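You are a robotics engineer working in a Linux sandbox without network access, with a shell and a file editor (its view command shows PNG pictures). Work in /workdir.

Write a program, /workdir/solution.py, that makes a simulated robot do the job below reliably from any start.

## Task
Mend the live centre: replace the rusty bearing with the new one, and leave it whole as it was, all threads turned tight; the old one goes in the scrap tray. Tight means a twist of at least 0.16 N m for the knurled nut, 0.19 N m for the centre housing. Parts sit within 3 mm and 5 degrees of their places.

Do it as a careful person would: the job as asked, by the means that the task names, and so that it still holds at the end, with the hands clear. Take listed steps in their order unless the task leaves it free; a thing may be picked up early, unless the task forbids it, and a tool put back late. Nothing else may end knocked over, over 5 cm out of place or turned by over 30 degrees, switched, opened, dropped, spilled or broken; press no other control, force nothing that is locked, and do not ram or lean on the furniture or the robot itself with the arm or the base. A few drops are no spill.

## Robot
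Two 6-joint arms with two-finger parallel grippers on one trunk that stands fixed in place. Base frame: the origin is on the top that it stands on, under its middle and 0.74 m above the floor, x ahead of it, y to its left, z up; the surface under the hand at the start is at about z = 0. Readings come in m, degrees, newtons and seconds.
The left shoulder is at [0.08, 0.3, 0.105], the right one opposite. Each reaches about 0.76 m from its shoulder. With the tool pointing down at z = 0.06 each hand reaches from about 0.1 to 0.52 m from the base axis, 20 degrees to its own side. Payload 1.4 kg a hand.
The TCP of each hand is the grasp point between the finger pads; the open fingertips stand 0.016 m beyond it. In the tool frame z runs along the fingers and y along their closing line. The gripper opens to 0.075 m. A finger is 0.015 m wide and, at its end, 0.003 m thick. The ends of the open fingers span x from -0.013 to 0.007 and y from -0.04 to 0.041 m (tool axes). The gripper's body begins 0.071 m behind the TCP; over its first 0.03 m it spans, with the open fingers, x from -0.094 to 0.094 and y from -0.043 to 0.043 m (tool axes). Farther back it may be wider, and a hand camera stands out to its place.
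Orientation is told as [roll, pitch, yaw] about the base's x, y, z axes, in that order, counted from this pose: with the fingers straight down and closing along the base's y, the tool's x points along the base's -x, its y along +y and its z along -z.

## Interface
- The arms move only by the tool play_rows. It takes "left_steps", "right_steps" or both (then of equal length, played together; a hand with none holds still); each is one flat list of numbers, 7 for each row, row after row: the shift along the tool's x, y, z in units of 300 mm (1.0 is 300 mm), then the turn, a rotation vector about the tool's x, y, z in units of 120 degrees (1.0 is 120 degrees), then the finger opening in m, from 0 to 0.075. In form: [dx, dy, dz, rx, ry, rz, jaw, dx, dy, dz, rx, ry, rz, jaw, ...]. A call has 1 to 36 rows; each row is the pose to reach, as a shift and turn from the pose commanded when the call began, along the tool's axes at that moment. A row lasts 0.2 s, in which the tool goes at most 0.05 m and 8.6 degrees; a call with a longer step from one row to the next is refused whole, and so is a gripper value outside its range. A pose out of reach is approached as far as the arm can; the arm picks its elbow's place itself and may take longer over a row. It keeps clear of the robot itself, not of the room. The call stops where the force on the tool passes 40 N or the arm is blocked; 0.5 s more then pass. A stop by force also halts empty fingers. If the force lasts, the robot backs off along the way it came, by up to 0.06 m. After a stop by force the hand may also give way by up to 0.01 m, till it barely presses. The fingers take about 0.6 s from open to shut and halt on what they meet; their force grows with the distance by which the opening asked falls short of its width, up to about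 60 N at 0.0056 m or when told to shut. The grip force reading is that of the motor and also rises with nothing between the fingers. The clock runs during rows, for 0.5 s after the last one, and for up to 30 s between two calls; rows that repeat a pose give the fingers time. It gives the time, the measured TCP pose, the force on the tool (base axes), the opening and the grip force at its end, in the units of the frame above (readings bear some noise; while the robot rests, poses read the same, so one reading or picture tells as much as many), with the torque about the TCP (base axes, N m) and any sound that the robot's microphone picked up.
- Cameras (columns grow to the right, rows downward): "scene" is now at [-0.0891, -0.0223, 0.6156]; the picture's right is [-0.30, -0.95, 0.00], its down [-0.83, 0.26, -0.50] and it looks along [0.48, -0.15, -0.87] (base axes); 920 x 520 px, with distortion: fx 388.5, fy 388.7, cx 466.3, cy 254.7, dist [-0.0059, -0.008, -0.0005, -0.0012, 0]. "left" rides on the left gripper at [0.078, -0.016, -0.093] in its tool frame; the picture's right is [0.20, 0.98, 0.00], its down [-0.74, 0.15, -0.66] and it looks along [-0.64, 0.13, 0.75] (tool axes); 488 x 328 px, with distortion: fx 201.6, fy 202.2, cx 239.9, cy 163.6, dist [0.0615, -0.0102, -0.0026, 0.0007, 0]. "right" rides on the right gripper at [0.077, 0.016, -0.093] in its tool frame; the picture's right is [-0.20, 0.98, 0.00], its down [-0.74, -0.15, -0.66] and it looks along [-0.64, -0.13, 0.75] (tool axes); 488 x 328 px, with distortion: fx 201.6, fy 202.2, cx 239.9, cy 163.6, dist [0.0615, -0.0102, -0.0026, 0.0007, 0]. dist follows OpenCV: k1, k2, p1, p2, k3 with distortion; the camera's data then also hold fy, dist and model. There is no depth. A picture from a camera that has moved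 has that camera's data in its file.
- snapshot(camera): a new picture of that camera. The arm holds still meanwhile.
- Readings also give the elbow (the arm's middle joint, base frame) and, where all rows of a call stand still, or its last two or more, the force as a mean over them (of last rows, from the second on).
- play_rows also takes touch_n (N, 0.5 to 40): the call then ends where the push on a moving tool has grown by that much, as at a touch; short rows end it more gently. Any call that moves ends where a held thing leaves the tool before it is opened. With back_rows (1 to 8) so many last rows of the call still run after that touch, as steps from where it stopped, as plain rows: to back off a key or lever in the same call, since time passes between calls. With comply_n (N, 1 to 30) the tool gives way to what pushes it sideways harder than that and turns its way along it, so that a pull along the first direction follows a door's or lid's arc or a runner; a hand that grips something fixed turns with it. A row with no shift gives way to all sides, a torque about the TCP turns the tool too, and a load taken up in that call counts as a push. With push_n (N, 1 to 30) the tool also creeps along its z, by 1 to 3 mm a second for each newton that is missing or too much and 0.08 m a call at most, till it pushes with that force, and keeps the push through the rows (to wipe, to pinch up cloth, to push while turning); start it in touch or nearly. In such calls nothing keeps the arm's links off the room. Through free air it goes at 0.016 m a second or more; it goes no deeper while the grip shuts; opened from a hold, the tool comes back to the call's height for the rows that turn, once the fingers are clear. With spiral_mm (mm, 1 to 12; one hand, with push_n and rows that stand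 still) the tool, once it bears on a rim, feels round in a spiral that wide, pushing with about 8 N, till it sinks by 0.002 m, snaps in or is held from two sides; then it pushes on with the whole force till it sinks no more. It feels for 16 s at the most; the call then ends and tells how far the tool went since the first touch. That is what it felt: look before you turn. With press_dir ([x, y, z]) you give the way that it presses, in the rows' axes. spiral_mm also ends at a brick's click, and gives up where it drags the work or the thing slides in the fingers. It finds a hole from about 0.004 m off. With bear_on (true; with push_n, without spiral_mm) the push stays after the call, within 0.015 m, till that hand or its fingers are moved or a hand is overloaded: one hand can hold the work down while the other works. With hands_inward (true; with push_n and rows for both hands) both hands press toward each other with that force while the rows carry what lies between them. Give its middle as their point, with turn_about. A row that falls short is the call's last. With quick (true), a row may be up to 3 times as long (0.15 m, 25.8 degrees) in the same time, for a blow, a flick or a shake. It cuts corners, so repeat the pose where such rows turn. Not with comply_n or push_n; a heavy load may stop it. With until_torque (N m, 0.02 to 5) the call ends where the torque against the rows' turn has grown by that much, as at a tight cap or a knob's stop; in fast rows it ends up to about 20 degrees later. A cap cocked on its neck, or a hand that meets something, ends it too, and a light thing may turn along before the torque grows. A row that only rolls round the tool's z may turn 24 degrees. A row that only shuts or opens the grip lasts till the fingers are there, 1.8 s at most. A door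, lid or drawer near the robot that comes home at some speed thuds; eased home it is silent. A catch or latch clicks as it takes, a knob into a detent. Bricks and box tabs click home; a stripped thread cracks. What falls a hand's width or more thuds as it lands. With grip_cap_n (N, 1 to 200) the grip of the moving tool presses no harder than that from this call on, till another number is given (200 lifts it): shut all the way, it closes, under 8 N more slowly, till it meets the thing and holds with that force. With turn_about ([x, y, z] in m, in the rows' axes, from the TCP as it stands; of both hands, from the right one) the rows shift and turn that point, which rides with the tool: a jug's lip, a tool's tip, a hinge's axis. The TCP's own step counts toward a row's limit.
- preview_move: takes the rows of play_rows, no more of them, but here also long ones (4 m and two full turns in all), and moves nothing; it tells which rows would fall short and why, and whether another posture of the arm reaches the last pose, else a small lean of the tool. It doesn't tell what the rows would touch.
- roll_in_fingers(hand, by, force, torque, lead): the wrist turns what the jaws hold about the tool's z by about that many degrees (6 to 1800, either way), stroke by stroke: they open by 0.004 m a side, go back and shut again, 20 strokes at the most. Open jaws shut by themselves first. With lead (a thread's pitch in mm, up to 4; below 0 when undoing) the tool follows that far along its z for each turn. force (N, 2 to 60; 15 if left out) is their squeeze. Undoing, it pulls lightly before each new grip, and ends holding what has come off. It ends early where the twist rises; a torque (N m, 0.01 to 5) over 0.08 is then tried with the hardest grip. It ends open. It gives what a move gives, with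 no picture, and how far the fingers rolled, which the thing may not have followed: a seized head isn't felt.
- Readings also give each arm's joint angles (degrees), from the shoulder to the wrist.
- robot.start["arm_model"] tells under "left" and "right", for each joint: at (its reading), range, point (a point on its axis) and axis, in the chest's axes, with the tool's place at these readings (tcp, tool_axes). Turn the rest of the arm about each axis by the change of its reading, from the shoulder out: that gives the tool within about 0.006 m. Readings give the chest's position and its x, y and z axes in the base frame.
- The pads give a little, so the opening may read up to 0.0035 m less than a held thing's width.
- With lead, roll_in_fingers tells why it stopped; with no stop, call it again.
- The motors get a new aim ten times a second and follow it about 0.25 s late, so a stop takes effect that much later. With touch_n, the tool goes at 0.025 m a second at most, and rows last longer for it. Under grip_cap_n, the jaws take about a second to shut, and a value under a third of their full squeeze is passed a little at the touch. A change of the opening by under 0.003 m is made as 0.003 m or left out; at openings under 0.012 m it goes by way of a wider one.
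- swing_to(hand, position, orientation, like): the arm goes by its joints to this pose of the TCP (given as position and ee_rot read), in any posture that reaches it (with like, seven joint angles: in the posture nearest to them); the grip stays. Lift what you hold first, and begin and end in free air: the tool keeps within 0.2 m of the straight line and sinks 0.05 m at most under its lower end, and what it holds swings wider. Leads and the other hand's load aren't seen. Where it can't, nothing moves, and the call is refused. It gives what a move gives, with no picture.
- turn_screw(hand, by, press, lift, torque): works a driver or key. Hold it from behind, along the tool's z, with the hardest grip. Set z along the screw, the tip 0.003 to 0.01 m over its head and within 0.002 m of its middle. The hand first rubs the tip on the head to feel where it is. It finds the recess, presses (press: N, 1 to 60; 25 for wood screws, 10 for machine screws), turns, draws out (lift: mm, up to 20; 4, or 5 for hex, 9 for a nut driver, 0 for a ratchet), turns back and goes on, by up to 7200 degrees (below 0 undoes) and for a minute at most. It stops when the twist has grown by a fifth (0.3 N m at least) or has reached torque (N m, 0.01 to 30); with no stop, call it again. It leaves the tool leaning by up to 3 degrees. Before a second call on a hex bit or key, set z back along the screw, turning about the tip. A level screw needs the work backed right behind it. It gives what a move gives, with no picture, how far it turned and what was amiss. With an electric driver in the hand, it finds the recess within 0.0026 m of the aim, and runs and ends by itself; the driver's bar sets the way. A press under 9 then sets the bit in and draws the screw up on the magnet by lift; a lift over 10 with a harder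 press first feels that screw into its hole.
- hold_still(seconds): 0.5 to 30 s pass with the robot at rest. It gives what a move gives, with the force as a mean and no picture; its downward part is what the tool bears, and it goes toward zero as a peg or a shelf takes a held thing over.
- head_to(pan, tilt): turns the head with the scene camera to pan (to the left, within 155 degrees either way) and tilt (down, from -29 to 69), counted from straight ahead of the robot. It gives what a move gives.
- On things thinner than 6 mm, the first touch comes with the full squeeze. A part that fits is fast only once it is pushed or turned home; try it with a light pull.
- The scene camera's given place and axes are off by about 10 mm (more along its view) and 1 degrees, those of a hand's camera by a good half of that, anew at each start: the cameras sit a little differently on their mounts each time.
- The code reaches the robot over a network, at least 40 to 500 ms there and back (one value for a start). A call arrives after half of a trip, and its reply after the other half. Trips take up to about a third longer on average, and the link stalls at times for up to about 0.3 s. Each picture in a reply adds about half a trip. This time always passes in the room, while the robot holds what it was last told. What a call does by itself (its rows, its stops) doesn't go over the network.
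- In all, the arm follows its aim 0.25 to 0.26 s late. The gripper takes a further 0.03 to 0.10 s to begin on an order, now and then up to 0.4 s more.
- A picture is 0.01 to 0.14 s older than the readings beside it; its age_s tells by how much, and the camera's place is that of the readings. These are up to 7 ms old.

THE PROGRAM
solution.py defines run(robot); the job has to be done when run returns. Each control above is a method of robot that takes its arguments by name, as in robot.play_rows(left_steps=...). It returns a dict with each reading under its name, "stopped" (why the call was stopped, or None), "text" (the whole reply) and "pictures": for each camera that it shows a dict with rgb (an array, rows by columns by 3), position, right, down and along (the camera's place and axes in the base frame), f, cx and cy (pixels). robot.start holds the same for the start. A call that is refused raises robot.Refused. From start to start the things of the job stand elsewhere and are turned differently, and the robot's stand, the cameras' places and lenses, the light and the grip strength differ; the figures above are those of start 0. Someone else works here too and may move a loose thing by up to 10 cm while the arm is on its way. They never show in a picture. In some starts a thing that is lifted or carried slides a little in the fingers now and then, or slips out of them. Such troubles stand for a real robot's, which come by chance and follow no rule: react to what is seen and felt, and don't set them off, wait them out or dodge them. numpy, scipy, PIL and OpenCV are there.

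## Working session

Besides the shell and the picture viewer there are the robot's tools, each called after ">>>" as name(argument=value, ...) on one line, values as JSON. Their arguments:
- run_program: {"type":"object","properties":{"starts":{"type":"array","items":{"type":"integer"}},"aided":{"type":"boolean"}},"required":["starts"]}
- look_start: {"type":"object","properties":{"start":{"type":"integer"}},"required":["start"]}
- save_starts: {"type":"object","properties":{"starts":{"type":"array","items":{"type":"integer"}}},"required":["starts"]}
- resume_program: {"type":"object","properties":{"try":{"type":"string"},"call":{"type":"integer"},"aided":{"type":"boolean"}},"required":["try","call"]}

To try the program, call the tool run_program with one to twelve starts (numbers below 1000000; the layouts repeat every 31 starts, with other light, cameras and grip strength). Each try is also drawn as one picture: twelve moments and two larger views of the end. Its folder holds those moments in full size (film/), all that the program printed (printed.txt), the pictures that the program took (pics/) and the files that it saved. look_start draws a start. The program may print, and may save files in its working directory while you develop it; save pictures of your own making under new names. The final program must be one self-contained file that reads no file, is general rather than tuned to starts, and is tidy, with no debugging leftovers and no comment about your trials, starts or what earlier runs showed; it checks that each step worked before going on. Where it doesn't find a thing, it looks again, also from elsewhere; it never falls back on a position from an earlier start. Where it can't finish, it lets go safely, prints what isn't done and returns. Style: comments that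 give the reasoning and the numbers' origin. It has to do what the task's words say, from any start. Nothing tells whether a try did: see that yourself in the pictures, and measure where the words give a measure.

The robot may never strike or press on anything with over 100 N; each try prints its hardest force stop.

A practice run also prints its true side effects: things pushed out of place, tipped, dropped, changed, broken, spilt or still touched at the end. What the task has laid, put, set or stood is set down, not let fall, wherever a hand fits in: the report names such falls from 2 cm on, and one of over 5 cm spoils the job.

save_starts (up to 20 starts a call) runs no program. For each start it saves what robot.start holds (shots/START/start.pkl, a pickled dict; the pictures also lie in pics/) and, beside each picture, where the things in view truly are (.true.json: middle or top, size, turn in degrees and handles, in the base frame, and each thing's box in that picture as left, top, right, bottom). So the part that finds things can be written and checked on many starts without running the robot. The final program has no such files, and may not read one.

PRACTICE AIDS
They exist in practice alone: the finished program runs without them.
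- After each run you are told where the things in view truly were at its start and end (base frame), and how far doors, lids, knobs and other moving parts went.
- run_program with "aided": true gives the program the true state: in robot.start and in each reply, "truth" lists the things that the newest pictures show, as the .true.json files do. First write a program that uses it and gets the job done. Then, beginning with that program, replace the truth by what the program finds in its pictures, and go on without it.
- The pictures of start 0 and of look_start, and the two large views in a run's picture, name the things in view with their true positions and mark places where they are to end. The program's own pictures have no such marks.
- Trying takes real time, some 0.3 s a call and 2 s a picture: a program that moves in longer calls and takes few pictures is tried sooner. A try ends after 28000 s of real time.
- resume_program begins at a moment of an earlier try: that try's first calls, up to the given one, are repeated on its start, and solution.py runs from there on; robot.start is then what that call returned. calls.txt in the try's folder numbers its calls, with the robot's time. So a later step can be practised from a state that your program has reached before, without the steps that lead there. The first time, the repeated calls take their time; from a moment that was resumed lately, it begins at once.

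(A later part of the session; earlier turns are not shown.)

```bash
cd /workdir/dev/src; cat a_geometry.py b_arm.py
```

```text
"""Mend the live centre: strip it down to the rusty bearing, swap that, and build it up again.

The head camera lays out the table.  One arm does the job, steered by its hand camera: each look
at the fixture corrects the arm's joint offsets, and each loose part is looked at before it is
taken.  Lengths are in m, angles in degrees, unless a comment says otherwise.  A "pose" is
[x, y, z, yaw, tilt] of the TCP; a positive tilt leans the fingers away from the hand camera.
"""
from dataclasses import dataclass

import cv2
import numpy as np
from scipy.spatial.transform import Rotation

UP = np.array([0.0, 0.0, 1.0])
TOOL_DOWN = np.diag([-1.0, 1.0, -1.0])      # the tool's axes where ee_rot reads zero
RANDOM = np.random.default_rng(0)


class Trouble(Exception):
    """A step did not work out."""


# ---------------------------------------------------------------- geometry

def sind(a):
    return np.sin(np.radians(a))


def cosd(a):
    return np.cos(np.radians(a))


def atand(y, x):
    return np.degrees(np.arctan2(y, x))


def wrap(a):
    return (a + 180) % 360 - 180


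def norm(v):
    return np.linalg.norm(v, axis=-1)


def stack(*columns):
    return np.stack(np.broadcast_arrays(*columns), -1).astype(float)


def lattice(*axes):
    """All combinations of the given values, one to a row."""
    return stack(*np.meshgrid(*axes, indexing="ij")).reshape(-1, len(axes))


def about(axis, angle):
    """Rotation matrices about x (0), y (1) or z (2)."""
    i, j = (axis + 1) % 3, (axis + 2) % 3
    R = np.zeros(np.shape(angle) + (3, 3))
    R[..., axis, axis] = 1
    R[..., i, i] = R[..., j, j] = cosd(angle)
    R[..., j, i] = sind(angle)
    R[..., i, j] = -sind(angle)
    return R


def frame(p, R=np.eye(3)):
    M = np.zeros(np.broadcast_shapes(np.shape(p)[:-1], R.shape[:-2]) + (4, 4))
    M[..., :3, :3], M[..., :3, 3], M[..., 3, 3] = R, p, 1
    return M


def inverse(M):
    return np.linalg.inv(M)


def apply(M, points):
    return points @ np.swapaxes(M[..., :3, :3], -1, -2) + M[..., None, :3, 3]


def nudge(x):
    """The frame of a shift and a rotation vector (radians)."""
    return frame(x[..., :3], Rotation.from_rotvec(x[..., 3:]).as_matrix())


def nudge_of(M):
    return np.concatenate([M[..., :3, 3], Rotation.from_matrix(M[..., :3, :3]).as_rotvec()], -1)


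def tool_frame(pose):
    return frame(pose[..., :3], about(2, pose[..., 3]) @ about(1, -pose[..., 4]) @ TOOL_DOWN)


def moved(pose, by=(0, 0, 0), yaw=0):
    return pose + np.r_[by, yaw, 0]


class Chain:
    """Closed-form kinematics of one arm, from robot.start["arm_model"].

    Joints 2 to 4 bend in the upright plane that joint 1 turns; 5 and 6 cross in the wrist.
    The left arm's angles are mirrored so that one set of formulas serves both.
    """
    REAL = [0, 1, 3, 4, 5, 6]               # the third of the seven readings is no joint
    MIDDLE = np.array([0, 0, 0, 0, 90, 0])

    def __init__(self, model, chest):
        points = np.array(model["point"])[self.REAL] + chest
        axes = np.array(model["axis"])[self.REAL]
        self.sign = np.where([1, 0, 0, 0, 1, 1], axes[0, 2], 1)
        self.limits = np.sort(self.mirror(np.array(model["range"])[self.REAL].T), 0)
        wrist = points[5] + axes[5] * ((points[4] - points[5]) @ axes[5])
        self.base = np.r_[points[0, :2], points[1, 2]]
        self.out = norm(points[1] - self.base)
        self.links = norm(np.diff([*points[1:4], wrist], axis=0))
        at = self.mirror(np.array(model["at"])[self.REAL])
        forearm = points[3] - points[2]
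        self.crook = at[1] + at[2] - atand(norm(forearm[:2]), forearm[2])
        self.hand = np.array(model["tool_axes"]) @ (np.array(model["tcp"]) + chest - wrist)

    def mirror(self, q):
        return (q - self.MIDDLE) * self.sign + self.MIDDLE

    def skeleton(self, q):
        """Shoulder, elbow, end of the forearm and wrist."""
        lean = np.cumsum(q[..., 1:4], -1) - [0, self.crook, 0]
        sums = np.triu(np.ones((4, 4)))[1:] * self.links[:, None]
        r = self.out + sind(lean) @ sums
        return self.base + stack(r * cosd(q[..., :1]), r * sind(q[..., :1]), cosd(lean) @ sums)

    def forward(self, q):
        R = (about(2, q[..., 0]) @ about(1, q[..., 1:4].sum(-1) - 180) @ about(0, 90 - q[..., 4])
             @ about(2, -q[..., 5]) @ TOOL_DOWN)
        return frame(self.skeleton(q)[..., 3, :] + R @ self.hand, R)

    def joints(self, M):
        """The elbow-up angles for these tool frames; a stretched arm where they are too far."""
        upper, fore, last = self.links
        wrist = M[..., :3, 3] - M[..., :3, :3] @ self.hand - self.base
        turn = atand(wrist[..., 1], wrist[..., 0])
        R = about(2, -turn) @ M[..., :3, :3] @ TOOL_DOWN
        lean = 180 + atand(R[..., 0, 2], R[..., 2, 2])
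        r = norm(wrist[..., :2]) - self.out - last * sind(lean)
        z = wrist[..., 2] - last * cosd(lean)
        bend = np.degrees(np.arccos(np.clip((r * r + z * z - upper ** 2 - fore ** 2) / (2 * upper * fore), -1, 1)))
        shoulder = atand(r, z) - atand(fore * sind(bend), upper + fore * cosd(bend))
        return stack(turn, shoulder, bend + self.crook, lean - shoulder - bend - self.crook,
                     90 + np.degrees(np.arcsin(R[..., 1, 2])), -atand(R[..., 1, 0], R[..., 1, 1]))
from a_geometry import *


# ---------------------------------------------------------------- one arm

class Arm:
    """Moves one arm along poses, making up for its soft joints.

    The tool truly is where it would be with `error` added to the model: six joint offsets, a shift
    of the base and two tilts of it.  Each look at the fixture improves that estimate, as in a
    Kalman filter with the mean `steady` and the covariance `doubt`.
    """
    # A joint gives way by its torque over STIFFNESS (N m / rad), and friction leaves it short of
    # its aim by SHORTFALL (going up, going down).  Both are ratios of aims to readings.
    STIFFNESS = np.array([80, 80, 80, 10, 10, 10.0])
    SHORTFALL = np.array([[0.55, 1.1, 0.9, 1.25, 1.0, 1.05], [-0.55, -1.3, -1.0, -1.15, -1.0, -1.05]])
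    PLAY = np.array([0.27, 0.07, 0.03, 0.13, 0.15, 0.15])   # a link trails its motor so far, by the hand camera
    # The usual error and its spread: "2 to 6 degrees" in all, most of it in the light wrist.
    USUAL = np.array([0, 0.4, 0.4, 0, -0.6, 0, 0, 0, 0, -0.2, -0.8])
    SPREAD = np.array([0.6, 0.7, 0.7, 2.6, 1.4, 3.2, 0.03, 0.03, 0.03, 0.35, 0.35])
    DRIFT = np.array([0.15, 0.2, 0.2, 0.35, 0.3, 0.5, 0.0003, 0.0003, 0.0003, 0.02, 0.02])    # from look to look
    SHY = np.array([[1.0], [-1.0]])         # an aim right at a joint's end counts as out of reach

    def __init__(self, robot, side):
        self.robot, self.side = robot, side
        self.chain = Chain(robot.start["arm_model"][side], np.array(robot.start["chest position"]))
        self.base = self.chain.base[:2]
        self.error, self.steady, self.doubt, self.calibrated = self.USUAL, self.USUAL, np.diag(self.SPREAD ** 2), False
        self.trust_middle()
        self.shortfall = self.SHORTFALL.copy()
        self.berth = 0.0                    # more room to its own body, once the robot has asked for it
        self.whim = 0.0                     # the yaw it prefers, counted from its own line
        self.load = 0.0                     # weight in the fingers, N
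        self.held = self.grasp = None       # the part in the fingers, and its frame in the tool's
        self.taken = self.pinch = None      # that frame as it was taken; the opening when it was last seen
        self.camera = self.told_camera = None   # the camera's frame in the tool's: true, and as told
        self.table = None                   # the table's colour in that camera
        self.aim = None                     # the commanded joint angles, where they are known
        self.read(robot.start)
        self.jaw = min(self.opening, 0.075)

    def read(self, reply):
        def reading(name):
            return np.array(reply[f"{self.side}_{name}"], float)
        R = Rotation.from_euler("xyz", reading("ee_rot"), degrees=True).as_matrix() @ TOOL_DOWN
        # The angles and the pose are rounded separately, so their mean is finer than either.
        self.take_in((self.chain.mirror(reading("joint angles")[Chain.REAL]) + self.chain.joints(frame(reading("position"), R))) / 2)
        self.opening, self.stopped = float(reading("opening")), reply.get("stopped") or ""

    def take_in(self, motors):
        self.q = motors if self.aim is None else motors - self.PLAY * np.tanh((self.aim - motors) / 0.4)

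    def footing(self, error):
        foot = frame(np.r_[self.base, 0])
        return foot @ frame(error[..., 6:9], about(0, error[..., 9]) @ about(1, error[..., 10])) @ inverse(foot)

    def placed(self, readings, error):
        """The tool's true frames at these readings."""
        return self.footing(error) @ self.chain.forward(readings + error[..., :6])

    def trust_middle(self):
        """In the middle of its reach the hand is only "some millimetres" off, so the errors cancel there."""
        middle = np.r_[self.base + [0.34, 0], 0.12, 0, 0]
        steps = np.r_[np.zeros((1, 11)), np.diag(0.01 * self.SPREAD)]
        off = self.placed(self.chain.joints(tool_frame(middle)), self.steady + steps)[:, :3, 3] - middle[:3]
        slopes = (off[1:] - off[0]).T / (0.01 * self.SPREAD)
        gain = self.doubt @ slopes.T @ np.linalg.inv(slopes @ self.doubt @ slopes.T + 0.003 ** 2 * np.eye(3))
        self.error = self.steady = self.steady + gain @ ([-0.001, 0, 0.002] - off[0])
        self.doubt = self.doubt - gain @ slopes @ self.doubt

    def learn(self, error, before, after):
        """Takes in the error that a look gave, with its covariances before and after the look."""
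        gain = self.doubt @ np.linalg.inv(before)
        self.steady, self.doubt = self.steady + gain @ (error - self.steady), self.doubt - gain @ (before - after) @ gain.T
        self.error, self.calibrated = error, True

    @property
    def tool(self):
        return self.placed(self.q, self.error)

    @property
    def pose(self):
        M = self.tool
        return np.r_[M[:3, 3], atand(-M[0, 1], M[1, 1]), atand(-M[2, 0], -M[2, 2])]

    def bearing_to(self, point):
        return atand(point[..., 1] - self.base[1], point[..., 0] - self.base[0])

    def joints(self, poses):
        """The readings at these poses.  Up high joint 4 runs out, and the tool leans outward as it must."""
        M = inverse(self.footing(self.error)) @ tool_frame(poses)
        for _ in range(6):
            q = self.chain.joints(M) - self.error[:6]
            excess = np.clip(q[..., 3] - self.chain.limits[1, 3] + 2.5, 0, 25)
            if excess.max() < 0.3:
                break
            M[..., :3, :3] = about(2, q[..., 0]) @ about(1, -excess) @ about(2, -q[..., 0]) @ M[..., :3, :3]
        return q

    def sag(self, q, load):
        z = self.chain.forward(q + np.r_[np.zeros((1, 6)), 0.01 * np.eye(6)])[:, 2, 3]
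        return np.degrees(load * (z[1:] - z[0]) / np.radians(0.01) / self.STIFFNESS)

    def play(self, aims, jaws, **options):
        """Sends joint aims as rows; tells whether they ran to their end."""
        M = self.chain.forward(np.r_[[self.aim], aims])
        steps = nudge_of(inverse(M[:-1]) @ M[1:])
        # Quick rows may be 0.15 m and 25.8 degrees long.
        parts = np.maximum(norm(steps[:, :3]) / 0.12, norm(steps[:, 3:]) / np.radians(25)).astype(int) + 1
        aims = np.vstack([np.linspace(a, b, n + 1)[1:] for a, b, n in zip([self.aim, *aims], aims, parts)])
        jaws = np.repeat(np.broadcast_to(jaws, len(parts)), parts)
        for first in range(0, len(aims), 36):
            some = slice(first, first + 36)
            rows = nudge_of(inverse(self.chain.forward(self.aim)) @ self.chain.forward(aims[some]))
            rows = np.c_[rows[:, :3] / 0.3, rows[:, 3:] / np.radians(120), jaws[some]]
            reply = self.robot.play_rows(**{self.side + "_steps": rows.ravel().tolist()}, quick=True, **options)
            done = not (reply["stopped"] or "as far as the arm can" in reply["text"])
            self.aim, self.jaw = aims[some][-1] if done else None, jaws[some][-1]
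            self.read(reply)
            if not done:
                self.load *= "left the tool" not in self.stopped
                self.berth = min(self.berth + 0.003 * ("would meet" in reply["text"]), 0.009)
                return False
        return True

    def anchor(self):
        """Rows count from the commanded pose; this makes it known by commanding the present one."""
        self.aim = np.clip(self.q + self.sag(self.q, self.load), *self.chain.limits + self.SHY)
        M, like = self.chain.forward(self.aim), np.zeros(7)
        like[Chain.REAL] = self.chain.mirror(self.aim)
        angles = Rotation.from_matrix(M[:3, :3] @ TOOL_DOWN).as_euler("xyz", degrees=True)
        self.read(self.robot.swing_to(hand=self.side, position=M[:3, 3].tolist(),
                                      orientation=angles.tolist(), like=like.tolist()))

    def follow(self, poses, **options):
        return self.steer(self.joints(np.array(poses)), **options)

    def steer(self, goals, jaw=None, rest=0, load=None, learn=0.0, **options):
        """One row to a set of angles, and `rest` more at the last; each joint is led by its shortfall."""
        def band(q, weight):                # friction grows with the load on shoulder and elbow
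            return self.shortfall + np.outer([0.4, -0.4], np.abs(self.sag(q, weight)) * [0, 1, 1, 0, 0, 0])
        if self.aim is None:
            self.anchor()
        load = self.load if load is None else load
        lead = np.clip(self.aim - self.q - self.sag(self.q, self.load), *band(self.q, self.load)[::-1])
        last, way, aims = self.q.copy(), np.zeros(6), []
        for q in goals:
            going = np.abs(q - last) > 0.06
            way[going], last[going] = np.sign(q - last)[going], q[going]
            up, down = band(q, load)
            aims.append(q + np.select([way > 0, way < 0], [up, down], lead) + self.sag(q, load))
        self.load = load
        aims = np.clip(aims, *self.chain.limits + self.SHY)
        # The fingers move in rows of their own, which last until they are there.
        rows = [(self.aim, self.jaw)]
        for aim, opening in zip(aims, np.broadcast_to(self.jaw if jaw is None else jaw, len(aims))):
            rows += [(rows[-1][0], opening)] * int(abs(opening - rows[-1][1]) > 1e-4) + [(aim, opening)]
        done = self.play(*map(np.array, zip(*rows[1:], *rows[-1:] * rest)), **options)
        if done and learn:
            for j in np.flatnonzero(way):
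                self.shortfall[int(way[j] < 0), j] += learn * np.clip(goals[-1, j] - self.q[j], -0.8, 0.8)
            self.shortfall = np.clip(self.shortfall, self.SHORTFALL - 1.2, self.SHORTFALL + 1.2)
        return done

    def line(self, pose, step=0.02, **options):
        here = self.pose
        change = pose - here
        change[3] = wrap(change[3])
        n = int(max(norm(change[:3]) / step, norm(change[3:]) / 12)) + 1
        shares = np.r_[np.arange(1, n), [n - 0.25] * (n > 1), n] / n    # a short last row ends gently
        return self.follow(here + shares[:, None] * change, **options)

    def settle(self, pose, within=0.002):
        """Goes to a pose in free air; the joints stick and slip, so it may take a few goes."""
        for _ in range(3):
            if norm(self.pose[:3] - pose[:3]) > within:
                self.line(pose, rest=2, learn=0.3)

    def plumb(self, point, target, beyond):
        """Lowers a point of the tool through a target just below it, to within about 0.6 mm.

        Only the light wrist joints aim, always arriving from the same side.  Then only the shoulder
        moves, which near its own height goes straight down, while friction holds all the others.
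        """
        wrist, shoulder, usual = np.array([0, 0, 0, 1, 1, 0]), np.array([0, 1, 0, 0, 0, 0]), self.shortfall.copy()
        for tries_left in range(5, -1, -1):
            at = apply(self.placed(self.q + np.r_[np.zeros((1, 6)), 0.01 * np.eye(6)], self.error), point[None])[:, 0]
            slopes = (at[1:] - at[0]).T / 0.01
            turn = np.linalg.pinv(slopes * (wrist + shoulder)) @ (target - at[0])
            say("  plumb miss", (slopes @ (turn * wrist) * 1000)[:2], "over", round((at[0, 2] - target[2]) * 1000, 1))  #DEV
            if norm(slopes @ (turn * wrist)) < 0.0006 or not tries_left:
                break
            self.steer(self.q + wrist * (turn.clip(-2.5, 2.5) - [[1.5], [1.5], [0.4], [0]]), rest=1, learn=0.7)
        check_held(self)  #DEV
        self.steer(self.q + shoulder * (turn - beyond / slopes[2, 1]) * np.linspace(0, 1, 5)[1:, None], rest=1)
        self.shortfall = usual

    def touch_down(self, pose, beyond=0.014):
        """Lowers to a pose and on until something bears the hand; gives the height over the pose."""
        for depth in np.arange(0.005, beyond, 0.004):
            self.line(moved(pose, -depth * UP), step=0.008, rest=1)
            over = self.pose[2] - pose[2]
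            if over + depth > 0.003:        # in free air the hand ends within 2 mm of its aim
                break
        say(f"  touch: over {over*1000:.1f} depth {depth*1000:.0f} side {(self.pose-pose)[:2]*1000}")  #DEV
        return over

    def grip(self, jaw, **options):
        """Stops pushing, then moves the fingers."""
        self.follow([self.pose] * 2, jaw=[self.jaw, jaw], **options)

    def has(self, part, slid=False):
        """The pads give by about 1 mm; a tapered part gets narrower as it slides out."""
        return self.jaw == 0 and -0.002 - slid * part.taper < self.opening + 0.001 - part.width < 0.002

    @property
    def held_at(self):
        return (self.tool @ self.grasp)[:3, 3]
```

```bash
cd /workdir/dev/src; cat c_space.py d_vision.py
```

```text
from b_arm import *


# ---------------------------------------------------------------- keeping clear

# Balls [x, y, z, radius] in the tool frame that cover the half-open fingers with their long heels,
# the gripper's body, the camera on its rod and the wrist (from the cameras' pictures of the hand).
# This is the right hand; the left one is its mirror image.
HAND = np.array([[x, side * y, z, r] for side in (-1, 1) for x, y, z, r in [
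    (-0.002, 0.026, 0.010, 0.006), (-0.010, 0.026, -0.010, 0.015), (-0.036, 0.032, -0.038, 0.020),
    (-0.008, 0.038, -0.052, 0.020), (-0.072, 0.035, -0.056, 0.021), (-0.068, 0.016, -0.088, 0.027),
    (-0.016, 0.018, -0.080, 0.026)]]
    + [[-0.044, 0, -0.125, 0.032], [-0.044, 0, -0.170, 0.036], [0.086, 0.016, -0.103, 0.018], [0.04, 0.008, -0.112, 0.012]])
BULKY = np.flatnonzero(HAND[:, 2] < -0.05)  # the balls that must also stay off the table
ALONG_LINKS = np.maximum(0, 1 - np.abs(np.arange(0.5, 2.1, 0.25)[:, None] - np.arange(4)))
AMPLE = 0.03                                # more room than this is not sought


def block(at, half=(0, 0), radius=0.0, top=0.0, yaw=0.0, lean=0.0, bottom=-1.0):
    """An obstacle: an upright box with rounded sides, whose front (-y) may lean back."""
    return np.array([at[0], at[1], yaw, *half, radius, bottom, top, lean])


# The robot's fixed parts, as far as preview_move keeps off them.  A foot blocks up to its pedestal's top.
MAST = [block((0, 0), radius=0.052, top=0.05), block((0, 0), radius=0.036, top=0.8)]
FOOT, FOOT_TOP = (0.035, 0.100), 0.058


def distances(points, blocks):
    """From each point (last axis but one) to each block (last axis)."""
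    x, y, yaw, half_x, half_y, radius, bottom, top, lean = np.array(blocks, np.float32).T
    points = points.astype(np.float32)
    dx, dy, z = points[..., :1] - x, points[..., 1:2] - y, points[..., 2:]
    u, v = np.abs(dx * cosd(yaw) + dy * sind(yaw)) - half_x, dy * cosd(yaw) - dx * sind(yaw)
    v = np.maximum(v - half_y, z * sind(lean) - (v + half_y) * cosd(lean))
    beside = np.hypot(np.maximum(u, 0), np.maximum(v, 0)) - radius
    return np.hypot(np.maximum(beside, 0), np.maximum(np.maximum(z - top, bottom - z), 0))


def hand_balls(arm):
    return HAND * [1, -np.sign(arm.base[1]), 1, 1]


def self_clearance(arm, q):
    """The hand's room to the robot's feet and mast, and to its own pedestal, shoulder and upper arm."""
    chain, balls = arm.chain, hand_balls(arm)[:-1]      # the camera's thin rod does not count
    hand, bones = apply(chain.forward(q), balls[:, :3]), chain.skeleton(q)
    hand_off, upper = hand - bones[..., :1, :], bones[..., 1:2, :] - bones[..., :1, :]
    along = np.clip((hand_off * upper).sum(-1, keepdims=True) / chain.links[0] ** 2, 0, 1)
    fixed = [block(arm.base * [1, side], FOOT, 0, FOOT_TOP) for side in (-1, 1)] + [block(arm.base, radius=0.066, top=0.07), *MAST]
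    nearest = np.minimum.reduce([distances(hand, fixed).min(-1), norm(hand_off) - 0.051, norm(hand_off - along * upper) - 0.032])
    return (nearest - balls[:, 3]).min(-1) - arm.berth


def body(arm, q):
    """The centres and radii of the balls that cover the arm and what it holds."""
    balls = hand_balls(arm)
    if arm.held:
        balls = np.vstack([balls, np.c_[apply(arm.grasp, arm.held.balls[:, :3]), arm.held.balls[:, 3]]])
    bones = arm.chain.skeleton(q)
    # The motor of joint 5 stands out from the wrist, square to the last link.
    motor = bones[..., 3, :] + 0.85 * np.cross(bones[..., 3, :] - bones[..., 2, :], about(2, q[..., 0])[..., 1])
    centres = np.concatenate([apply(arm.chain.forward(q), balls[:, :3]), ALONG_LINKS @ bones, motor[..., None, :]], -2)
    return centres, np.r_[balls[:, 3], [0.04] * (len(ALONG_LINKS) + 1)]


def clearance(arm, poses, blocks, give=90):
    """The least room round the arm at each pose; -1 if out of reach or leaning by `give` to reach."""
    readings = arm.joints(poses)
    tool = arm.placed(readings, arm.error)
    q = arm.chain.joints(tool)
    centres, radii = body(arm, q)
    room = (distances(centres, blocks).min(-1) - radii).min(-1)
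    over_table = (centres[..., 2] - radii)[..., BULKY].min(-1)
    able = ((readings > arm.chain.limits[0] + 1.8) & (readings < arm.chain.limits[1] - 1.8)).all(-1)
    able &= readings[..., 2] > arm.chain.crook + 15     # a straight elbow cannot place the hand
    able &= (tool * tool_frame(poses))[..., :3, 2].sum(-1) > cosd(give)
    # The robot refuses by its readings, but bumps where it truly is.
    return np.where(able, np.minimum.reduce([room, over_table, self_clearance(arm, readings), self_clearance(arm, q)]), -1)


def placing(point, in_tool, yaw, tilt):
    """The poses that put a point of the tool frame at a point of the world."""
    R = tool_frame(stack(0, 0, 0, yaw, tilt))[..., :3, :3]
    return stack(*np.moveaxis(point - R @ in_tool, -1, 0), yaw, tilt)


def stances(arm, points, in_tool, blocks, tilts=(0,), yaws=np.arange(-110, 111, 5), give=3):
    """For each set of points (last axes: n by 3), the best [yaw, tilt] to visit them, and its room."""
    yaw, tilt = lattice(yaws, tilts).T
    absolute = arm.bearing_to(points[..., :1, :]) + yaw
    poses = placing(points[..., None, :, :], in_tool, absolute[..., None], tilt[:, None])
    room = clearance(arm, poses, blocks, give).min(-1)
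    # With room enough, an upright hand in line with the arm is the most exact.
    best = np.argmax(np.minimum(room, AMPLE) - 4e-5 * np.abs(yaw - arm.whim) - 4e-4 * np.abs(tilt - tilts[0]), -1)[..., None]
    return stack(*(np.take_along_axis(np.broadcast_to(v, room.shape), best, -1)[..., 0] for v in (absolute, tilt, room)))


def route(arm, goal, blocks, pace=1.0, keep_tilt=False):
    """Rows of poses from here to the goal by way of two corners, found by random search."""
    ahead = arm.chain.limits[:, 0].mean()

    def polar(pose):
        bearing = wrap(arm.bearing_to(pose) - ahead) + ahead
        return np.array([bearing, norm(pose[:2] - arm.base), pose[2], wrap(pose[3] - bearing), pose[4]])

    def paths(corners, n):
        knots = np.concatenate([np.broadcast_to(ends[:1], (len(corners), 1, 5)), corners,
                                np.broadcast_to(ends[1:], (len(corners), 1, 5))], 1)
        weights = np.maximum(0, 1 - np.abs(np.linspace(0, 3, 3 * n + 1)[:, None] - np.arange(4)))
        bearing, r, z, yaw, tilt = np.moveaxis(weights @ knots, -1, 0)
        poses = stack(arm.base[0] + r * cosd(bearing), arm.base[1] + r * sind(bearing), z, yaw + bearing, tilt)
        room = clearance(arm, poses, blocks, 4 if keep_tilt else 90)
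        steps = np.diff(poses, axis=1)
        # A row goes 0.055 m or 16 degrees in the open, less where it is tight.
        slow = np.clip(AMPLE / np.maximum(room[:, 1:], 1e-4), 1, 2.5)
        return poses, room, np.maximum(norm(steps[..., :3]) / 0.055, norm(steps[..., 3:]) / 16) * slow

    ends = np.array([polar(arm.pose), polar(goal)])
    best = np.linspace(*ends, 4)[1:3]
    spread = np.array([12, 0.05, 0.04, 30, 0 if keep_tilt else 8])
    tries = np.array([best] + [np.c_[ends[:, :2], np.maximum(ends[:, 2], z), ends[:, 3:]] for z in np.arange(0.06, 0.36, 0.03)])
    for scale in (1, 1.5, 0.6, 0.3, 2, 1, 0.5, 0.25):
        poses, room, rows = paths(tries, 10)
        floor = np.minimum(poses[:, 0, 2], poses[:, -1, 2])[:, None].clip(max=0.05)
        lack = np.maximum(1 - room / AMPLE, 0).clip(max=3) + 50 * np.maximum(floor - poses[..., 2], 0)
        k = np.argmin(rows.sum(1) + (3 * lack[:, 1:] ** 2 * (rows + 0.1)).sum(1))
        best, least = tries[k], min(room[k, 0], room[k, -1], AMPLE)
        if room[k].min() > least - 0.002 and (k == 0 or scale < 1) or room[k].min() > least / 2 and scale < 0.5:
            break
        tries = best + RANDOM.normal(size=(120, 2, 5)) * spread * scale
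        tries[0] = best
    poses, room, rows = (v[0] for v in paths(best[None], 30))
    if room.min() < min(room[0], room[-1], 0.002) - 0.002 or room[-1] < -0.5:
        raise Trouble("there is no clear way for the arm")
    clock = np.r_[0, np.cumsum(rows + 1e-6)] / pace
    n = int(clock[-1]) + 2
    speed = np.minimum(np.minimum(np.arange(n) + 1, n - np.arange(n) - 0.3), 2)     # eased at both ends
    return stack(*(np.interp(np.cumsum(speed) / speed.sum() * clock[-1], clock, column) for column in poses.T))
from c_space import *


# ---------------------------------------------------------------- seeing

# What an outline point expects: any change, a darker or a lighter inside, bare table outside,
# or the thing's own hue inside.
ANY, DARK, LIGHT, TABLE, HUE = 0, 1, -1, 2, 3
# A tint is the log of a colour over the table's, as lightness, red against blue, and green.
# Taken so, it is the same under every light and colour cast.
TINT_AXES = np.array([[1 / 3, 1 / 3, 1 / 3], [1, 0, -1], [-0.5, 1, -0.5]], np.float32)


def likeness(tints, tint, slack):
    return np.exp(-0.5 * (((tints - np.float32(tint)) / np.float32(slack)) ** 2).sum(-1))


class View:
    """A picture with the frame of its camera."""

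    def __init__(self, picture):
        axes, _, turn = np.linalg.svd(np.array([picture[k] for k in ("right", "down", "along")], float).T)
        self.frame = frame(np.array(picture["position"], float), axes @ turn)
        self.focal = np.array([picture["f"], picture.get("fy", picture["f"])])
        self.centre = np.array([picture["cx"], picture["cy"]])
        self.lens = picture.get("dist", [0] * 5)
        self.rgb = cv2.GaussianBlur(picture["rgb"].astype(np.float32), (0, 0), 0.6)
        self.tints = np.log(cv2.GaussianBlur(self.rgb, (0, 0), 0.6) + 8) @ TINT_AXES.T
        self.layers = np.dstack([self.tints, np.zeros_like(self.tints[..., 0])])    # fourth: is it table?
        self.open = np.ones(self.rgb.shape[:2], np.float32)                         # 0 behind the hand

    def pixels(self, points):
        """Where points of the camera's frame show."""
        depth = np.maximum(points[..., 2], 1e-3)
        x, y = points[..., 0] / depth, points[..., 1] / depth
        k1, k2, p1, p2, k3 = self.lens
        r = np.minimum(x * x + y * y, 3)
        gain = 1 + r * (k1 + r * (k2 + r * k3))
        return stack(x * gain + 2 * p1 * x * y + p2 * (r + 2 * x * x),
                     y * gain + 2 * p2 * x * y + p1 * (r + 2 * y * y)) * self.focal + self.centre

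    def project(self, points):
        return self.pixels(apply(inverse(self.frame), points))

    def sample(self, image, pixels):
        flat = pixels.reshape(-1, 2).astype(np.float32)
        rows = np.resize(flat, (len(flat) // 1000 + 1, 1000, 2))    # remap wants a picture's shape
        values = cv2.remap(image, rows, None, cv2.INTER_LINEAR, borderMode=cv2.BORDER_CONSTANT)
        return values.reshape(-1, *image.shape[2:])[:len(flat)].reshape(pixels.shape[:-1] + image.shape[2:])

    def shows(self, pixels):
        return self.sample(cv2.erode(self.open, np.ones((5, 5)), borderValue=0), pixels) > 0.5

    def hide(self, points):
        """Marks the hull of these points of the camera's frame as hidden."""
        cv2.fillConvexPoly(self.open, cv2.convexHull(self.pixels(points).clip(-4e3, 4e3).astype(np.int32)), 0)

    def learn_table(self, points, usual=None):
        """Takes the table's colour from points of which most lie on it; too few leave the usual one."""
        pixels = self.project(points)
        pixels = pixels[self.shows(pixels)][:150]
        self.table = np.median(self.sample(self.tints, pixels), 0) if len(pixels) > 15 or usual is None else usual
        self.layers[..., :3] = self.tints - self.table
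        self.layers[..., 3] = likeness(self.layers[..., :3], (-0.15, -0.01, 0), (0.55, 0.10, 0.055))

    def outline(self, placed, edges):
        """The pixels of outline points and their outward normals in the picture."""
        at, along, out = (self.pixels(apply(placed, edges[:, :3] + 1e-4 * step))
                          for step in (0, edges[:, 3:6], edges[:, 6:9]))
        normal = (along - at)[..., ::-1] * [1, -1]
        normal *= (np.sign(((out - at) * normal).sum(-1)) / (norm(normal) + 1e-12))[..., None]
        return at, normal

    def nearest_edges(self, at, normal, kind, hue, reach):
        """How many pixels along each normal the best edge lies, and how strong it is."""
        t = np.arange(-reach - 1, reach + 1.01, 0.5)
        line, beside = at[:, None] + normal[:, None] * t[:, None], (normal[:, ::-1] * [1, -1])[:, None]
        profile = sum(self.sample(self.rgb, line + k * beside) for k in (-1, 0, 1)) / 3
        slope, t, kind = profile[:, 2:] - profile[:, :-2], t[2:-2], kind[:, None]
        rise = np.select([np.abs(kind) == 1, kind == HUE], [kind * slope.mean(-1), -slope @ (hue @ TINT_AXES)], np.sqrt((slope ** 2).mean(-1)))
        before, peak, after = rise[:, :-2], rise[:, 1:-1], rise[:, 2:]
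        merit = np.sqrt(np.maximum(peak, 0)) * np.exp(-(t / reach) ** 2) * (peak >= before) * (peak > after)
        best = np.arange(len(at)), merit.argmax(1)
        shift = t[best[1]] + 0.25 * (before - after)[best] / np.minimum((before - 2 * peak + after)[best], -1e-6)
        found = (merit[best] > 0) & (peak[best] > 2.5)                  # grain stays below 2.5 grey levels
        return np.where(found, shift, 0), np.where(found, peak[best], 0)


def straight(a, b, out, n, kind, margin=0.08):
    """Outline points, as rows of place, direction, outward direction and kind."""
    a, b = np.array(a, float), np.array(b, float)
    return np.c_[a + (b - a) * np.linspace(margin, 1 - margin, n)[:, None], np.tile([*(b - a) / norm(b - a), *out, kind], (n, 1))]


def circle(radius, z, n, first=0, last=None):
    angles = np.linspace(first, first + 360 - 360 / n if last is None else last, n)
    return stack(radius * cosd(angles), radius * sind(angles), z)


def arc(radius, z, first, last, n, kind, out=(1, 0)):
    radial = circle(1, 0, n, first, last)
    return np.c_[radial * radius + z * UP, np.cross(UP, radial), radial * out[0] + UP * out[1], np.full(n, kind)]


def flanks(eye, radius, bottom, top, n, kind):
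    angle = np.degrees(np.arccos(radius / max(norm(eye[:2]), radius)))
    return np.vstack([straight(e * radius + UP * bottom, e * radius + UP * top, e, n, kind)
                      for e in circle(1, 0, 2, -angle, angle)])


def box_outline(eye, half, top, bottom, n, kind):
    """Against its ground a box shows the lower edges of its near sides and the upper of the others."""
    sides = []
    for k, out in enumerate(circle(1, 0, 4)):
        middle = out * half[k % 2] + UP * (bottom if eye @ out > half[k % 2] else top)
        along = np.cross(UP, out) * half[1 - k % 2]
        sides.append(straight(middle - along, middle + along, out, n, kind))
    return np.vstack(sides)


def unhidden(edges, eye, blocks):
    rays = edges[:, None, :3] + (eye - edges[:, None, :3]) * np.linspace(0.02, 0.6, 30)[:, None]
    return edges[distances(rays, blocks).min((1, 2)) > 0]


@dataclass
class Shape:
    """How a thing looks: its outline as seen from an eye point, and spots of a known tint."""
    outline: callable
    spots: np.ndarray = None
    tint: tuple = (0, 0, 0)
    slack: tuple = (0.5, 0.3, 0.15)
    round: bool = False

    @property
    def hue(self):
        return np.r_[0, self.tint[1:]] / max(norm(self.tint[1:]), 1e-6)

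    def facing(self, placed):
        """A round thing's frame is turned so that its x points to the camera."""
        if not self.round:
            return placed
        eye = -(placed[..., None, :3, 3] @ placed[..., :3, :3])[..., 0, :]
        return placed @ frame(np.zeros(3), about(2, atand(eye[..., 1], eye[..., 0])))


@dataclass
class Match:
    values: np.ndarray
    doubt: np.ndarray
    outline: float                          # the share of the outline that lies on an edge
    contrast: float                         # 1 if all of it parts the colours that it should
    colour: float                           # 1 if all spots have the right tint

    def __str__(self):  #DEV
        return f"[{self.merit:.2f}: o{self.outline:.2f} c{self.contrast:.2f} t{self.colour:.2f}] {np.round(self.values, 4).tolist()}"  #DEV
  #DEV
    @property
    def merit(self):
        return min(self.outline, 1.5 * self.contrast, 2 * self.colour)


def colour_score(view, shape, placed):
    if shape.spots is None:
        return np.ones(placed.shape[:-2])
    pixels = view.pixels(apply(placed, shape.spots))
    shown = view.shows(pixels)
    like = likeness(view.sample(view.layers, pixels)[..., :3], shape.tint, shape.slack)
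    return (like * shown).sum(-1) / np.maximum(shown.sum(-1), len(shape.spots) / 2)


def contrast_score(view, shape, edges, placed, gap):
    at, normal = view.outline(placed, edges)
    step = view.sample(view.layers, at + gap * normal) - view.sample(view.layers, at - gap * normal)
    kind, shown = edges[:, 9], view.shows(at)
    score = np.select([kind == TABLE, kind == ANY, kind == HUE],
                      [step[..., 3] / 0.8, norm(step[..., :3]) / 0.5, -step[..., :3] @ shape.hue / (0.55 * norm(shape.tint[1:]) + 1e-6)],
                      kind * step[..., 0] / 0.5)
    return (score.clip(-1, 1) * shown).sum(-1) / np.maximum(shown.sum(-1), len(edges) / 2)


def match(view, shape, place, guess, doubt, gap=3.0, tries=600):
    """Fits a shape to the picture; place(values) gives its frames in the camera's.

    A random search within the doubt (a covariance, or deviations) finds it to a pixel or two;
    least squares on the nearest edges, weighed against the guess, then settles it.
    """
    doubt = np.diag(np.square(doubt)) if np.ndim(doubt) == 1 else doubt
    values, trust, root = np.array(guess, float), np.linalg.inv(doubt), np.linalg.cholesky(doubt)

    def edges_at(values):
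        return shape.outline(inverse(shape.facing(place(values)))[:3, 3])

    for scale, share in ((1.3, 1), (0.5, 0.8), (0.2, 0.6)):
        some = values + scale * RANDOM.normal(size=(int(tries * share ** 2), len(values))) @ root.T
        some[0] = values
        placed = shape.facing(place(some))
        score = contrast_score(view, shape, edges_at(values), placed, max(gap * share, 1.3)) + 0.5 * colour_score(view, shape, placed)
        values = some[np.argmax(score - 0.006 * ((some - guess) @ trust * (some - guess)).sum(1))]
    for reach in (gap + 0.5, gap, 2, 1.5, 1.5):
        edges = edges_at(values)
        at, normal = view.outline(shape.facing(place(values)), edges)
        shown = view.shows(at)
        shift, strength = view.nearest_edges(at, normal, edges[:, 9], shape.hue, reach)
        # Neighbours err alike, so an outline counts as 40 points good to half a pixel.
        weight = shown * np.minimum(strength / 10, 1) / (1 + (shift / (0.25 * reach + 0.1)) ** 2) * 40 / len(edges) / 0.25
        steps = 1e-3 * np.sqrt(np.diag(doubt))
        shifted = view.pixels(apply(shape.facing(place(values + np.diag(steps))), edges[:, :3]))
        slopes = ((shifted - at) * normal).sum(-1) / steps[:, None]
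        after = np.linalg.inv(slopes * weight @ slopes.T + trust)
        values = values + after @ (slopes * weight @ shift - trust @ (values - guess))
    placed, on_edge = shape.facing(place(values)), (np.abs(shift) < 0.8) & (strength > 0) & shown
    view.drawn = getattr(view, "drawn", []) + [(at[shown], on_edge[shown])]  #DEV
    return Match(values, after, on_edge.sum() / max(shown.sum(), len(edges) / 2),
                 float(contrast_score(view, shape, edges, placed, gap)), float(colour_score(view, shape, placed)))


def standing(view):
    """place() for things that stand upright at [x, y, z, yaw]."""
    return lambda v: inverse(view.frame) @ frame(v[..., :3], about(2, v[..., 3]))


def sweep(view, shape, places, doubt, gap=2.0, keep=3):
    """The best match among many [x, y, z, yaw]; they are sifted by colour, then by outline."""
    place, edges = standing(view), shape.outline(np.array([0.2 * shape.round, 0, 0.5]))
    ground = edges[edges[:, 9] == TABLE][::3]
    ground = ground[:, :3] + (0.006 + 1.5 * doubt[0]) * ground[:, 6:9] if len(ground) else shape.spots * [2.3, 2.3, 0]

    def sift(some):
        placed = shape.facing(place(some))
        return colour_score(view, shape, placed) * view.sample(view.layers[..., 3], view.pixels(apply(placed, ground))).mean(-1)

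    colour = np.concatenate([sift(some) for some in np.array_split(places, len(places) // 20000 + 1)])
    order = np.argsort(-colour)[:2000]
    places = places[order]
    score = contrast_score(view, shape, edges, shape.facing(place(places)), gap + 0.5) + colour[order]
    matches = []
    for _ in range(keep):
        best = places[np.argmax(score)]
        matches.append(match(view, shape, place, best, doubt, gap, tries=300))
        score[norm(places[:, :2] - best[:2]) < 0.02] = -9
    return max(matches, key=lambda m: m.outline + m.contrast + 2 * m.colour)
```

```bash
cd /workdir/dev/src; cat e_things.py; cat ../hook.py; cat ../logs.py ../build.py ../ed.py; cat /tmp/w/mv.py
```

```text
from d_vision import *


# ---------------------------------------------------------------- the things, as measured in pictures

PITCH = 0.0015                              # of both threads
SHOULDER, SHAFT_TOP = 0.114, 0.126          # between these heights the shaft is the nut's thinner thread
TIP = 0.016                                 # the fingertips stand this far beyond the TCP
PLATE, PLATE_TOP = (0.045, 0.062), 0.010
CLAMP, CLAMP_TOP = (0.026, 0.032), 0.034
TRAY, TRAY_TOP, TRAY_FLOOR = (0.065, 0.050), 0.025, 0.004
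LEAFLET, LEAFLET_TOP, LEAFLET_LEAN = (0.210, 0.0755), 0.265, 29.5     # a sheet that leans back over its foot
LEAFLET_HEEL = 0.042                        # the foot goes this much farther back
BORE = 0.008
BEVEL = 0.00015                             # a ring's rounded edges show so far inside its corners


@dataclass(eq=False)
class Part:
    """A ring of the stack.  Its frame is in the middle of its underside."""
    name: str
    radius: float
    height: float
    seat: float                             # the height of its underside when it is in place
    tint: tuple                             # of the band halfway across its top
    band: tuple = None                      # a polished ring mirrors the table but for this band of its top
    drop: float = 0                         # the band's colour goes so far down the sides
    turns: float = 0                        # of its thread
    turned: float = 0                       # how many of them are undone
    mounted: bool = True                    # on the shaft
    spot: np.ndarray = None                 # where it was last seen on the table
    shift: np.ndarray = None                # how far off the axis it seemed to be while it was on it
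    sure: bool = True                       # false after a fall, until the fingers have had it again
    weight, taper = 0.0, 0.0

    @property
    def balls(self):
        return np.c_[circle(self.radius - 0.006, self.height / 2, 4), [0.007] * 4]

    @property
    def width(self):
        return 2 * self.radius

    def blocks(self, at):
        return [block(at, radius=self.radius, top=at[2] + self.height)]

    def shape(self, ground=TABLE, on_shaft=False):
        r, h = self.radius, self.height
        inner, outer = self.band or (BORE, r)
        far = 115 if on_shaft else 172      # the shaft hides the far side
        if self.band:
            edges = [arc(outer, h - self.drop, -75, 75, 12, HUE), arc(outer, h, 95, far, 6, HUE), arc(outer, h, -far, -95, 6, HUE)]
            if inner > BORE + 0.001 or not on_shaft:
                edges.append(arc(inner, h, -75, 75, 7, HUE, (-1, 0)))
            if not on_shaft:
                edges.append(arc(inner, h - self.drop, 110, 250, 6, HUE, (-1, 0)))
        else:
            edges = [arc(r - BEVEL, BEVEL, -80, 80, 14, ground), arc(r - BEVEL, h - BEVEL, -70, 70, 5, ANY),
                     arc(r - BEVEL, h - BEVEL, 95, far, 7, ground), arc(r - BEVEL, h - BEVEL, -far, -95, 7, ground)]
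        # A flat top may mirror the dark hand or a lamp, so its lightness says little.
        return Shape(lambda eye: np.vstack(edges), circle((inner + outer) / 2, h, 12, -far, far), self.tint, (0.95, 0.3, 0.15), round=True)


class Housing(Part):
    weight, taper, width = 7.5, 0.008, 0.0237      # the width is the shank's, where it is held
    SHANK, BAND, BODY = 0.011, (0.051, 0.079), 0.093

    @property
    def balls(self):
        return np.array([[0, 0, z, self.radius + 0.003] for z in (0.02, 0.05, 0.08)])

    def blocks(self, at):
        return [block(at, radius=self.radius, top=at[2] + self.BODY), block(at, radius=self.SHANK, top=at[2] + self.height)]

    def shape(self, ground=TABLE, on_shaft=False):
        r, (low, high) = self.radius, self.BAND

        def outline(eye):
            return np.vstack([flanks(eye, r, low, high, 8, DARK), arc(r, low, -70, 70, 14, DARK, (0, -1)),
                              arc(r, high, -70, 70, 14, DARK, (0, 1)), arc(self.SHANK, self.height, 0, 330, 12, ANY),
                              flanks(eye, self.SHANK, self.BODY + 0.01, self.height, 8, ANY)])
        spots = np.vstack([circle(r, z, 5, -60, 60) for z in (low + 0.007, high - 0.007)])
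        return Shape(outline, spots, self.tint, round=True)


def parts():
    """The housing, the rings from the top down as the leaflet shows them, and the new bearing."""
    return [Housing("centre housing", 0.0235, 0.156, 0.046, (-1.0, -0.1, -0.03), turns=3.3),
            Part("knurled nut", 0.0147, 0.012, 0.115, (-0.8, -0.36, -0.09), turns=6.1),
            Part("green seal", 0.014, 0.008, 0.106, (-0.3, -0.47, 0.45)),
            Part("red bearing", 0.016, 0.009, 0.097, (-0.25, 0.38, -0.35), band=(0.0105, 0.0133)),
            Part("distance ring", 0.012, 0.008, 0.089, (-0.9, -0.3, -0.08)),
            Part("thrust race", 0.016, 0.012, 0.077, (-0.1, -0.3, -0.07), band=(0.0082, 0.0158), drop=0.0027),
            Part("brass spacer", 0.013, 0.014, 0.063, (-0.2, 0.8, 0.22)),
            Part("rusty bearing", 0.0175, 0.011, 0.052, (-0.8, 0.25, -0.1)),
            Part("new bearing", 0.0175, 0.011, 0.052, (-0.2, -0.82, -0.11), band=(0.0106, 0.0148), mounted=False)]


def fixture_outline(eye):
    """The dark plate and the bright top of the clamp, where the live centre does not hide them."""
    column = [block((0, 0), radius=0.026, top=0.14), block((0, 0), radius=0.013, top=0.2)]
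    clamp = block((0, 0), CLAMP, 0.002, CLAMP_TOP + 0.001)
    return np.vstack([unhidden(box_outline(eye, PLATE, PLATE_TOP, 0, 16, TABLE), eye, column + [clamp]),
                      unhidden(box_outline(eye, CLAMP, CLAMP_TOP, CLAMP_TOP, 10, LIGHT), eye, column)])


def on_leaflet(across, up):
    """A point of the leaflet's front, whose frame has its y pointing away from the reader."""
    return stack(across * LEAFLET[0], (2 * up - 1) * LEAFLET[1], up * LEAFLET_TOP)


def leaflet_outline(eye):
    edges = [straight(on_leaflet(-1, 0), on_leaflet(1, 0), (0, -1, 0), 24, TABLE, 0.02)]
    for side in (-1, 1):                    # seen from beyond its end, a side stands before the foot
        kind = LIGHT if side * eye[0] > LEAFLET[0] else TABLE
        edges.append(straight(on_leaflet(side, 0), on_leaflet(side, 0.55), (side, 0, 0), 12, kind))
    return np.vstack(edges)


def feet_outline(eye):
    """The robot's two foot plates, without the stretches that the arms hide."""
    edges = box_outline(eye, FOOT, 0.002, 0.002, 20, TABLE)
    edges = edges[(edges[:, 1] > 0.05) | (edges[:, 0] < -0.03) & (edges[:, 1] < -0.04)]
    edges[:, :2] += (0.06, -0.3)
    return np.vstack([edges, edges * [1, -1, 1, 1, -1, 1, 1, -1, 1, 1]])


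def finger_points(opening, side, points):
    """Points of a finger, given in mm with y counted from its pad."""
    return (np.array(points) / 1000 + [0, opening / 2, 0]) * [1, side, 1]


def fingers_outline(opening):
    edges = []
    for side in (-1, 1):
        tip, pad, heel, back, knee, root = finger_points(opening, side, [
            (5.1, 2.8, 16), (5.1, 0, 16), (-7.7, 0, 16), (-42.8, 1.5, -25), (5.1, 7.6, -10.9), (5.1, 21.9, -45)])
        out = np.array([0, side, 0])
        edges += [straight(tip, knee, out, 10, DARK), straight(knee, root, out, 14, DARK), straight(tip, pad, UP, 3, DARK, 0.35),
                  straight(pad, heel, -out, 4, DARK, 0.25), straight(heel, back, -out, 14, DARK)]
    return np.vstack(edges)


FINGER_HULLS = ([(5, 3, 16), (5, 0, 16), (-8, 0, 16), (5, 7.6, -11), (-43, 1.5, -25), (5, 0, -25)],
                [(5, 7.6, -11), (5, 0, -11), (-43, 1.5, -25), (6, 30, -60), (6, 0, -60), (-60, 3, -60)],
                [(-70, -40, -60), (-70, 20, -60), (10, 20, -60), (10, -40, -60), (20, 20, -100), (20, -40, -100)])
FIXTURE = Shape(fixture_outline, lattice([-0.03, 0, 0.03], [-0.052, 0.052], [PLATE_TOP]) * [0.8, 0.9, 1], (-0.7, -0.37, -0.08))
SCRAP_TRAY = Shape(lambda eye: box_outline(eye, np.subtract(TRAY, 0.0015), TRAY_TOP, 0.002, 10, TABLE),
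                   lattice([-0.048, 0, 0.048], [-0.034, 0, 0.034], [0.015]), (-0.3, 0.85, -0.15), (0.5, 0.35, 0.15))
LEAFLET_FRONT = Shape(leaflet_outline, on_leaflet(*lattice(np.linspace(-0.93, 0.93, 8), [0.03, 0.3, 0.65]).T), (0.35, -0.2, -0.05), (0.35, 0.13, 0.08))
# ---- development harness
import pickle as _pk, time as _time, traceback as _tb, copy as _copy
np.set_printoptions(precision=2,suppress=True,linewidth=220)
_OUT=[None]; _LAST={'clock':0,'n':0,'truth':None,'pic':0}
def say(*a):
    if _OUT[0] is None: _OUT[0]=open('out.txt','w')
    print(*a,file=_OUT[0],flush=True)
_print=print
def print(*a,**k):
    _print(*a,**k)
    if 'file' not in k: say('PRINT',*a)
def _pack(r):
    r=dict(r); r['pictures']={k:{**v,'rgb':cv2.imencode('.png',v['rgb'])[1]} for k,v in (r.get('pictures') or {}).items()}; return r
def _unpack(r):
    r=dict(r); r['pictures']={k:{**v,'rgb':cv2.imdecode(v['rgb'],-1)} for k,v in r['pictures'].items()}; return r
def truth(name):
    for t in _LAST['truth'] or []:
        if name in t['name']: return t
_VIEWS=[]
def keep_view(v,name):
    flush_views(); _VIEWS.append((v,f"v{_LAST['n']:03d}_{name}.jpg"))
def flush_views():
    import os,sys; sys.path.insert(0,'/workdir/dev'); import viz
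    os.makedirs('views',exist_ok=True)
    while _VIEWS:
        v,n=_VIEWS.pop(); viz.save(viz.draw(v,2),'views/'+n)
def tint_of(view,shape,placed):
    px=view.pixels(apply(shape.facing(placed),shape.spots)); ok=view.shows(px)
    return 'tint '+str(np.median(view.sample(view.layers,px)[ok],0)[:3]) if ok.any() else ''
def check_held(arm):
    key={'knurled nut':'nut','green seal':'seal','red bearing':'red','distance ring':'distance','thrust race':'thrust','brass spacer':'brass'}.get(arm.held.name,arm.held.name); t=truth(key)
    if t:
        M=arm.tool@arm.grasp; c=M[:3,3]+M[:3,2]*arm.held.height/2; say('  held est-true mm',(c-t['centre'])*1000,'tilt est',round(np.degrees(np.arccos(M[2,2])),1),'true',t['tilt'])
class Logged:
    def __init__(s,robot,write=True):
        s.robot=robot; s.start=robot.start; s.Refused=robot.Refused; s.f=open('log.pkl','wb') if write else None; s.keep('start',{},robot.start); s.seen={}
    def keep(s,name,kw,r):
        if s.f: _pk.dump((name,kw,_pack(r)),s.f); s.f.flush()
        if r.get('truth'): _LAST['truth']=r['truth']
    def __getattr__(s,name):
        def call(**kw):
            try: r=getattr(s.robot,name)(**kw)
            except s.Refused as e:
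                say('   REFUSED',name,str(e)[:300])
                if s.f: _pk.dump((name,kw,{'refused':str(e),'pictures':{}}),s.f)
                raise
            s.keep(name,kw,r); _LAST['n']+=1; _LAST['clock']=r.get('clock',_LAST['clock'])
            extra=[l for l in r['text'].split('\n') if l and not l.startswith(('left_','right_','clock','chest','head pan','truth','right joints allow','left joints allow','stops so far'))]
            side='left' if 'left_steps' in kw or kw.get('hand')=='left' else 'right'
            if name=='snapshot': say(f"    #{_LAST['n']} snapshot {kw['camera']}")
            elif side+'_position' in r: say(f"    #{_LAST['n']} t={r['clock']} {name[:5]} {side[0]} n={len(kw.get(side+'_steps',[]))//7} p={(np.array(r[side+'_position'])*1000).round(1).tolist()} e={r[side+'_ee_rot']} F={r[side+'_contact_force']} Tz={r[side+'_ft_torque'][2]} o={r[side+'_opening']} g={r[side+'_grip_force']}",extra or '')
            for t in r.get('truth') or []:
                if 'centre' in t:
                    v=(t['centre'],t.get('tilt')); o=s.seen.get(t['name'])
                    if o is None or np.abs(np.subtract(o[0],v[0])).max()>0.0011 or abs((o[1] or 0)-(v[1] or 0))>1:
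                        s.seen[t['name']]=v; say(f"        T {t['name']} {t['centre']} tilt {t.get('tilt')} z {t.get('foot_top_z')}")
            return r
        return call
_run=run
def run(robot):
    t=_time.time(); c=_time.process_time()
    try: _run(Logged(robot))
    except Exception: say(_tb.format_exc()); raise
    finally: flush_views(); say('END sim',_LAST['clock'],'calls',_LAST['n'],'real',round(_time.time()-t),'cpu',round(_time.process_time()-c))
import pickle,cv2,glob
def load(d):
    f=open(d.rstrip('/')+'/log.pkl','rb'); L=[]
    while True:
        try: n,kw,r=pickle.load(f)
        except Exception: return L
        r['pictures']={k:{**v,'rgb':cv2.imdecode(v['rgb'],-1)} for k,v in r['pictures'].items()}; L.append((n,kw,r))
"""build.py final | dev [extra.py]: joins dev/src/*.py into solution.py"""
import sys,glob,re
mode=sys.argv[1]; out=''
for f in sorted(glob.glob('/workdir/dev/src/[a-z]_*.py')):
    s=open(f).read(); s=re.sub(r'^from [a-z]_\w+ import \*\n','',s,flags=re.M)
    if mode=='final': s=re.sub(r'^.*#DEV\n','',s,flags=re.M)
    out+=s
if mode!='final':
    for f in sys.argv[2:]: out+='\n\n'+open(f).read()
    out+='\n\n'+open('/workdir/dev/hook.py').read()
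open('/workdir/solution.py','w').write(out); compile(out,'solution.py','exec'); print(len(out.splitlines()),'lines')
def sub(f,a,b):
    p='/workdir/dev/src/'+f; s=open(p).read(); assert s.count(a)==1,(f,a,s.count(a)); open(p,'w').write(s.replace(a,b))
def between(f,a,b,new):
    p='/workdir/dev/src/'+f; s=open(p).read(); assert s.count(a)==1,(f,a,s.count(a)); i=s.index(a); j=s.index(b,i) if b else len(s); open(p,'w').write(s[:i]+new+s[j:])
"""mv.py start:k ... [--crop x0 y0 x1 y1] : raw crops across runs (run prefix via RUN)"""
import sys,os; sys.path[:0]=['/workdir/dev']
from logs import load
import viz,cv2,numpy as np
RUN=os.environ.get('RUN','031'); a=[int(x) for x in os.environ.get('CROP','180,100,310,230,3,4').split(',')]
ims=[]; C={}
for t in sys.argv[1:]:
    s,k=t.split(':')
    if s not in C: C[s]=[l for l in load(f'/workdir/runs/{RUN}_start{s}') if 'refused' not in l[2]]
    p=list(C[s][int(k)][2]['pictures'].values())[0]['rgb'][a[1]:a[3],a[0]:a[2]]
    ims.append(cv2.putText(cv2.resize(p,None,fx=a[4],fy=a[4],interpolation=cv2.INTER_CUBIC),t,(3,14),0,.5,(255,0,0)))
viz.save(viz.grid(ims,a[5]))
```

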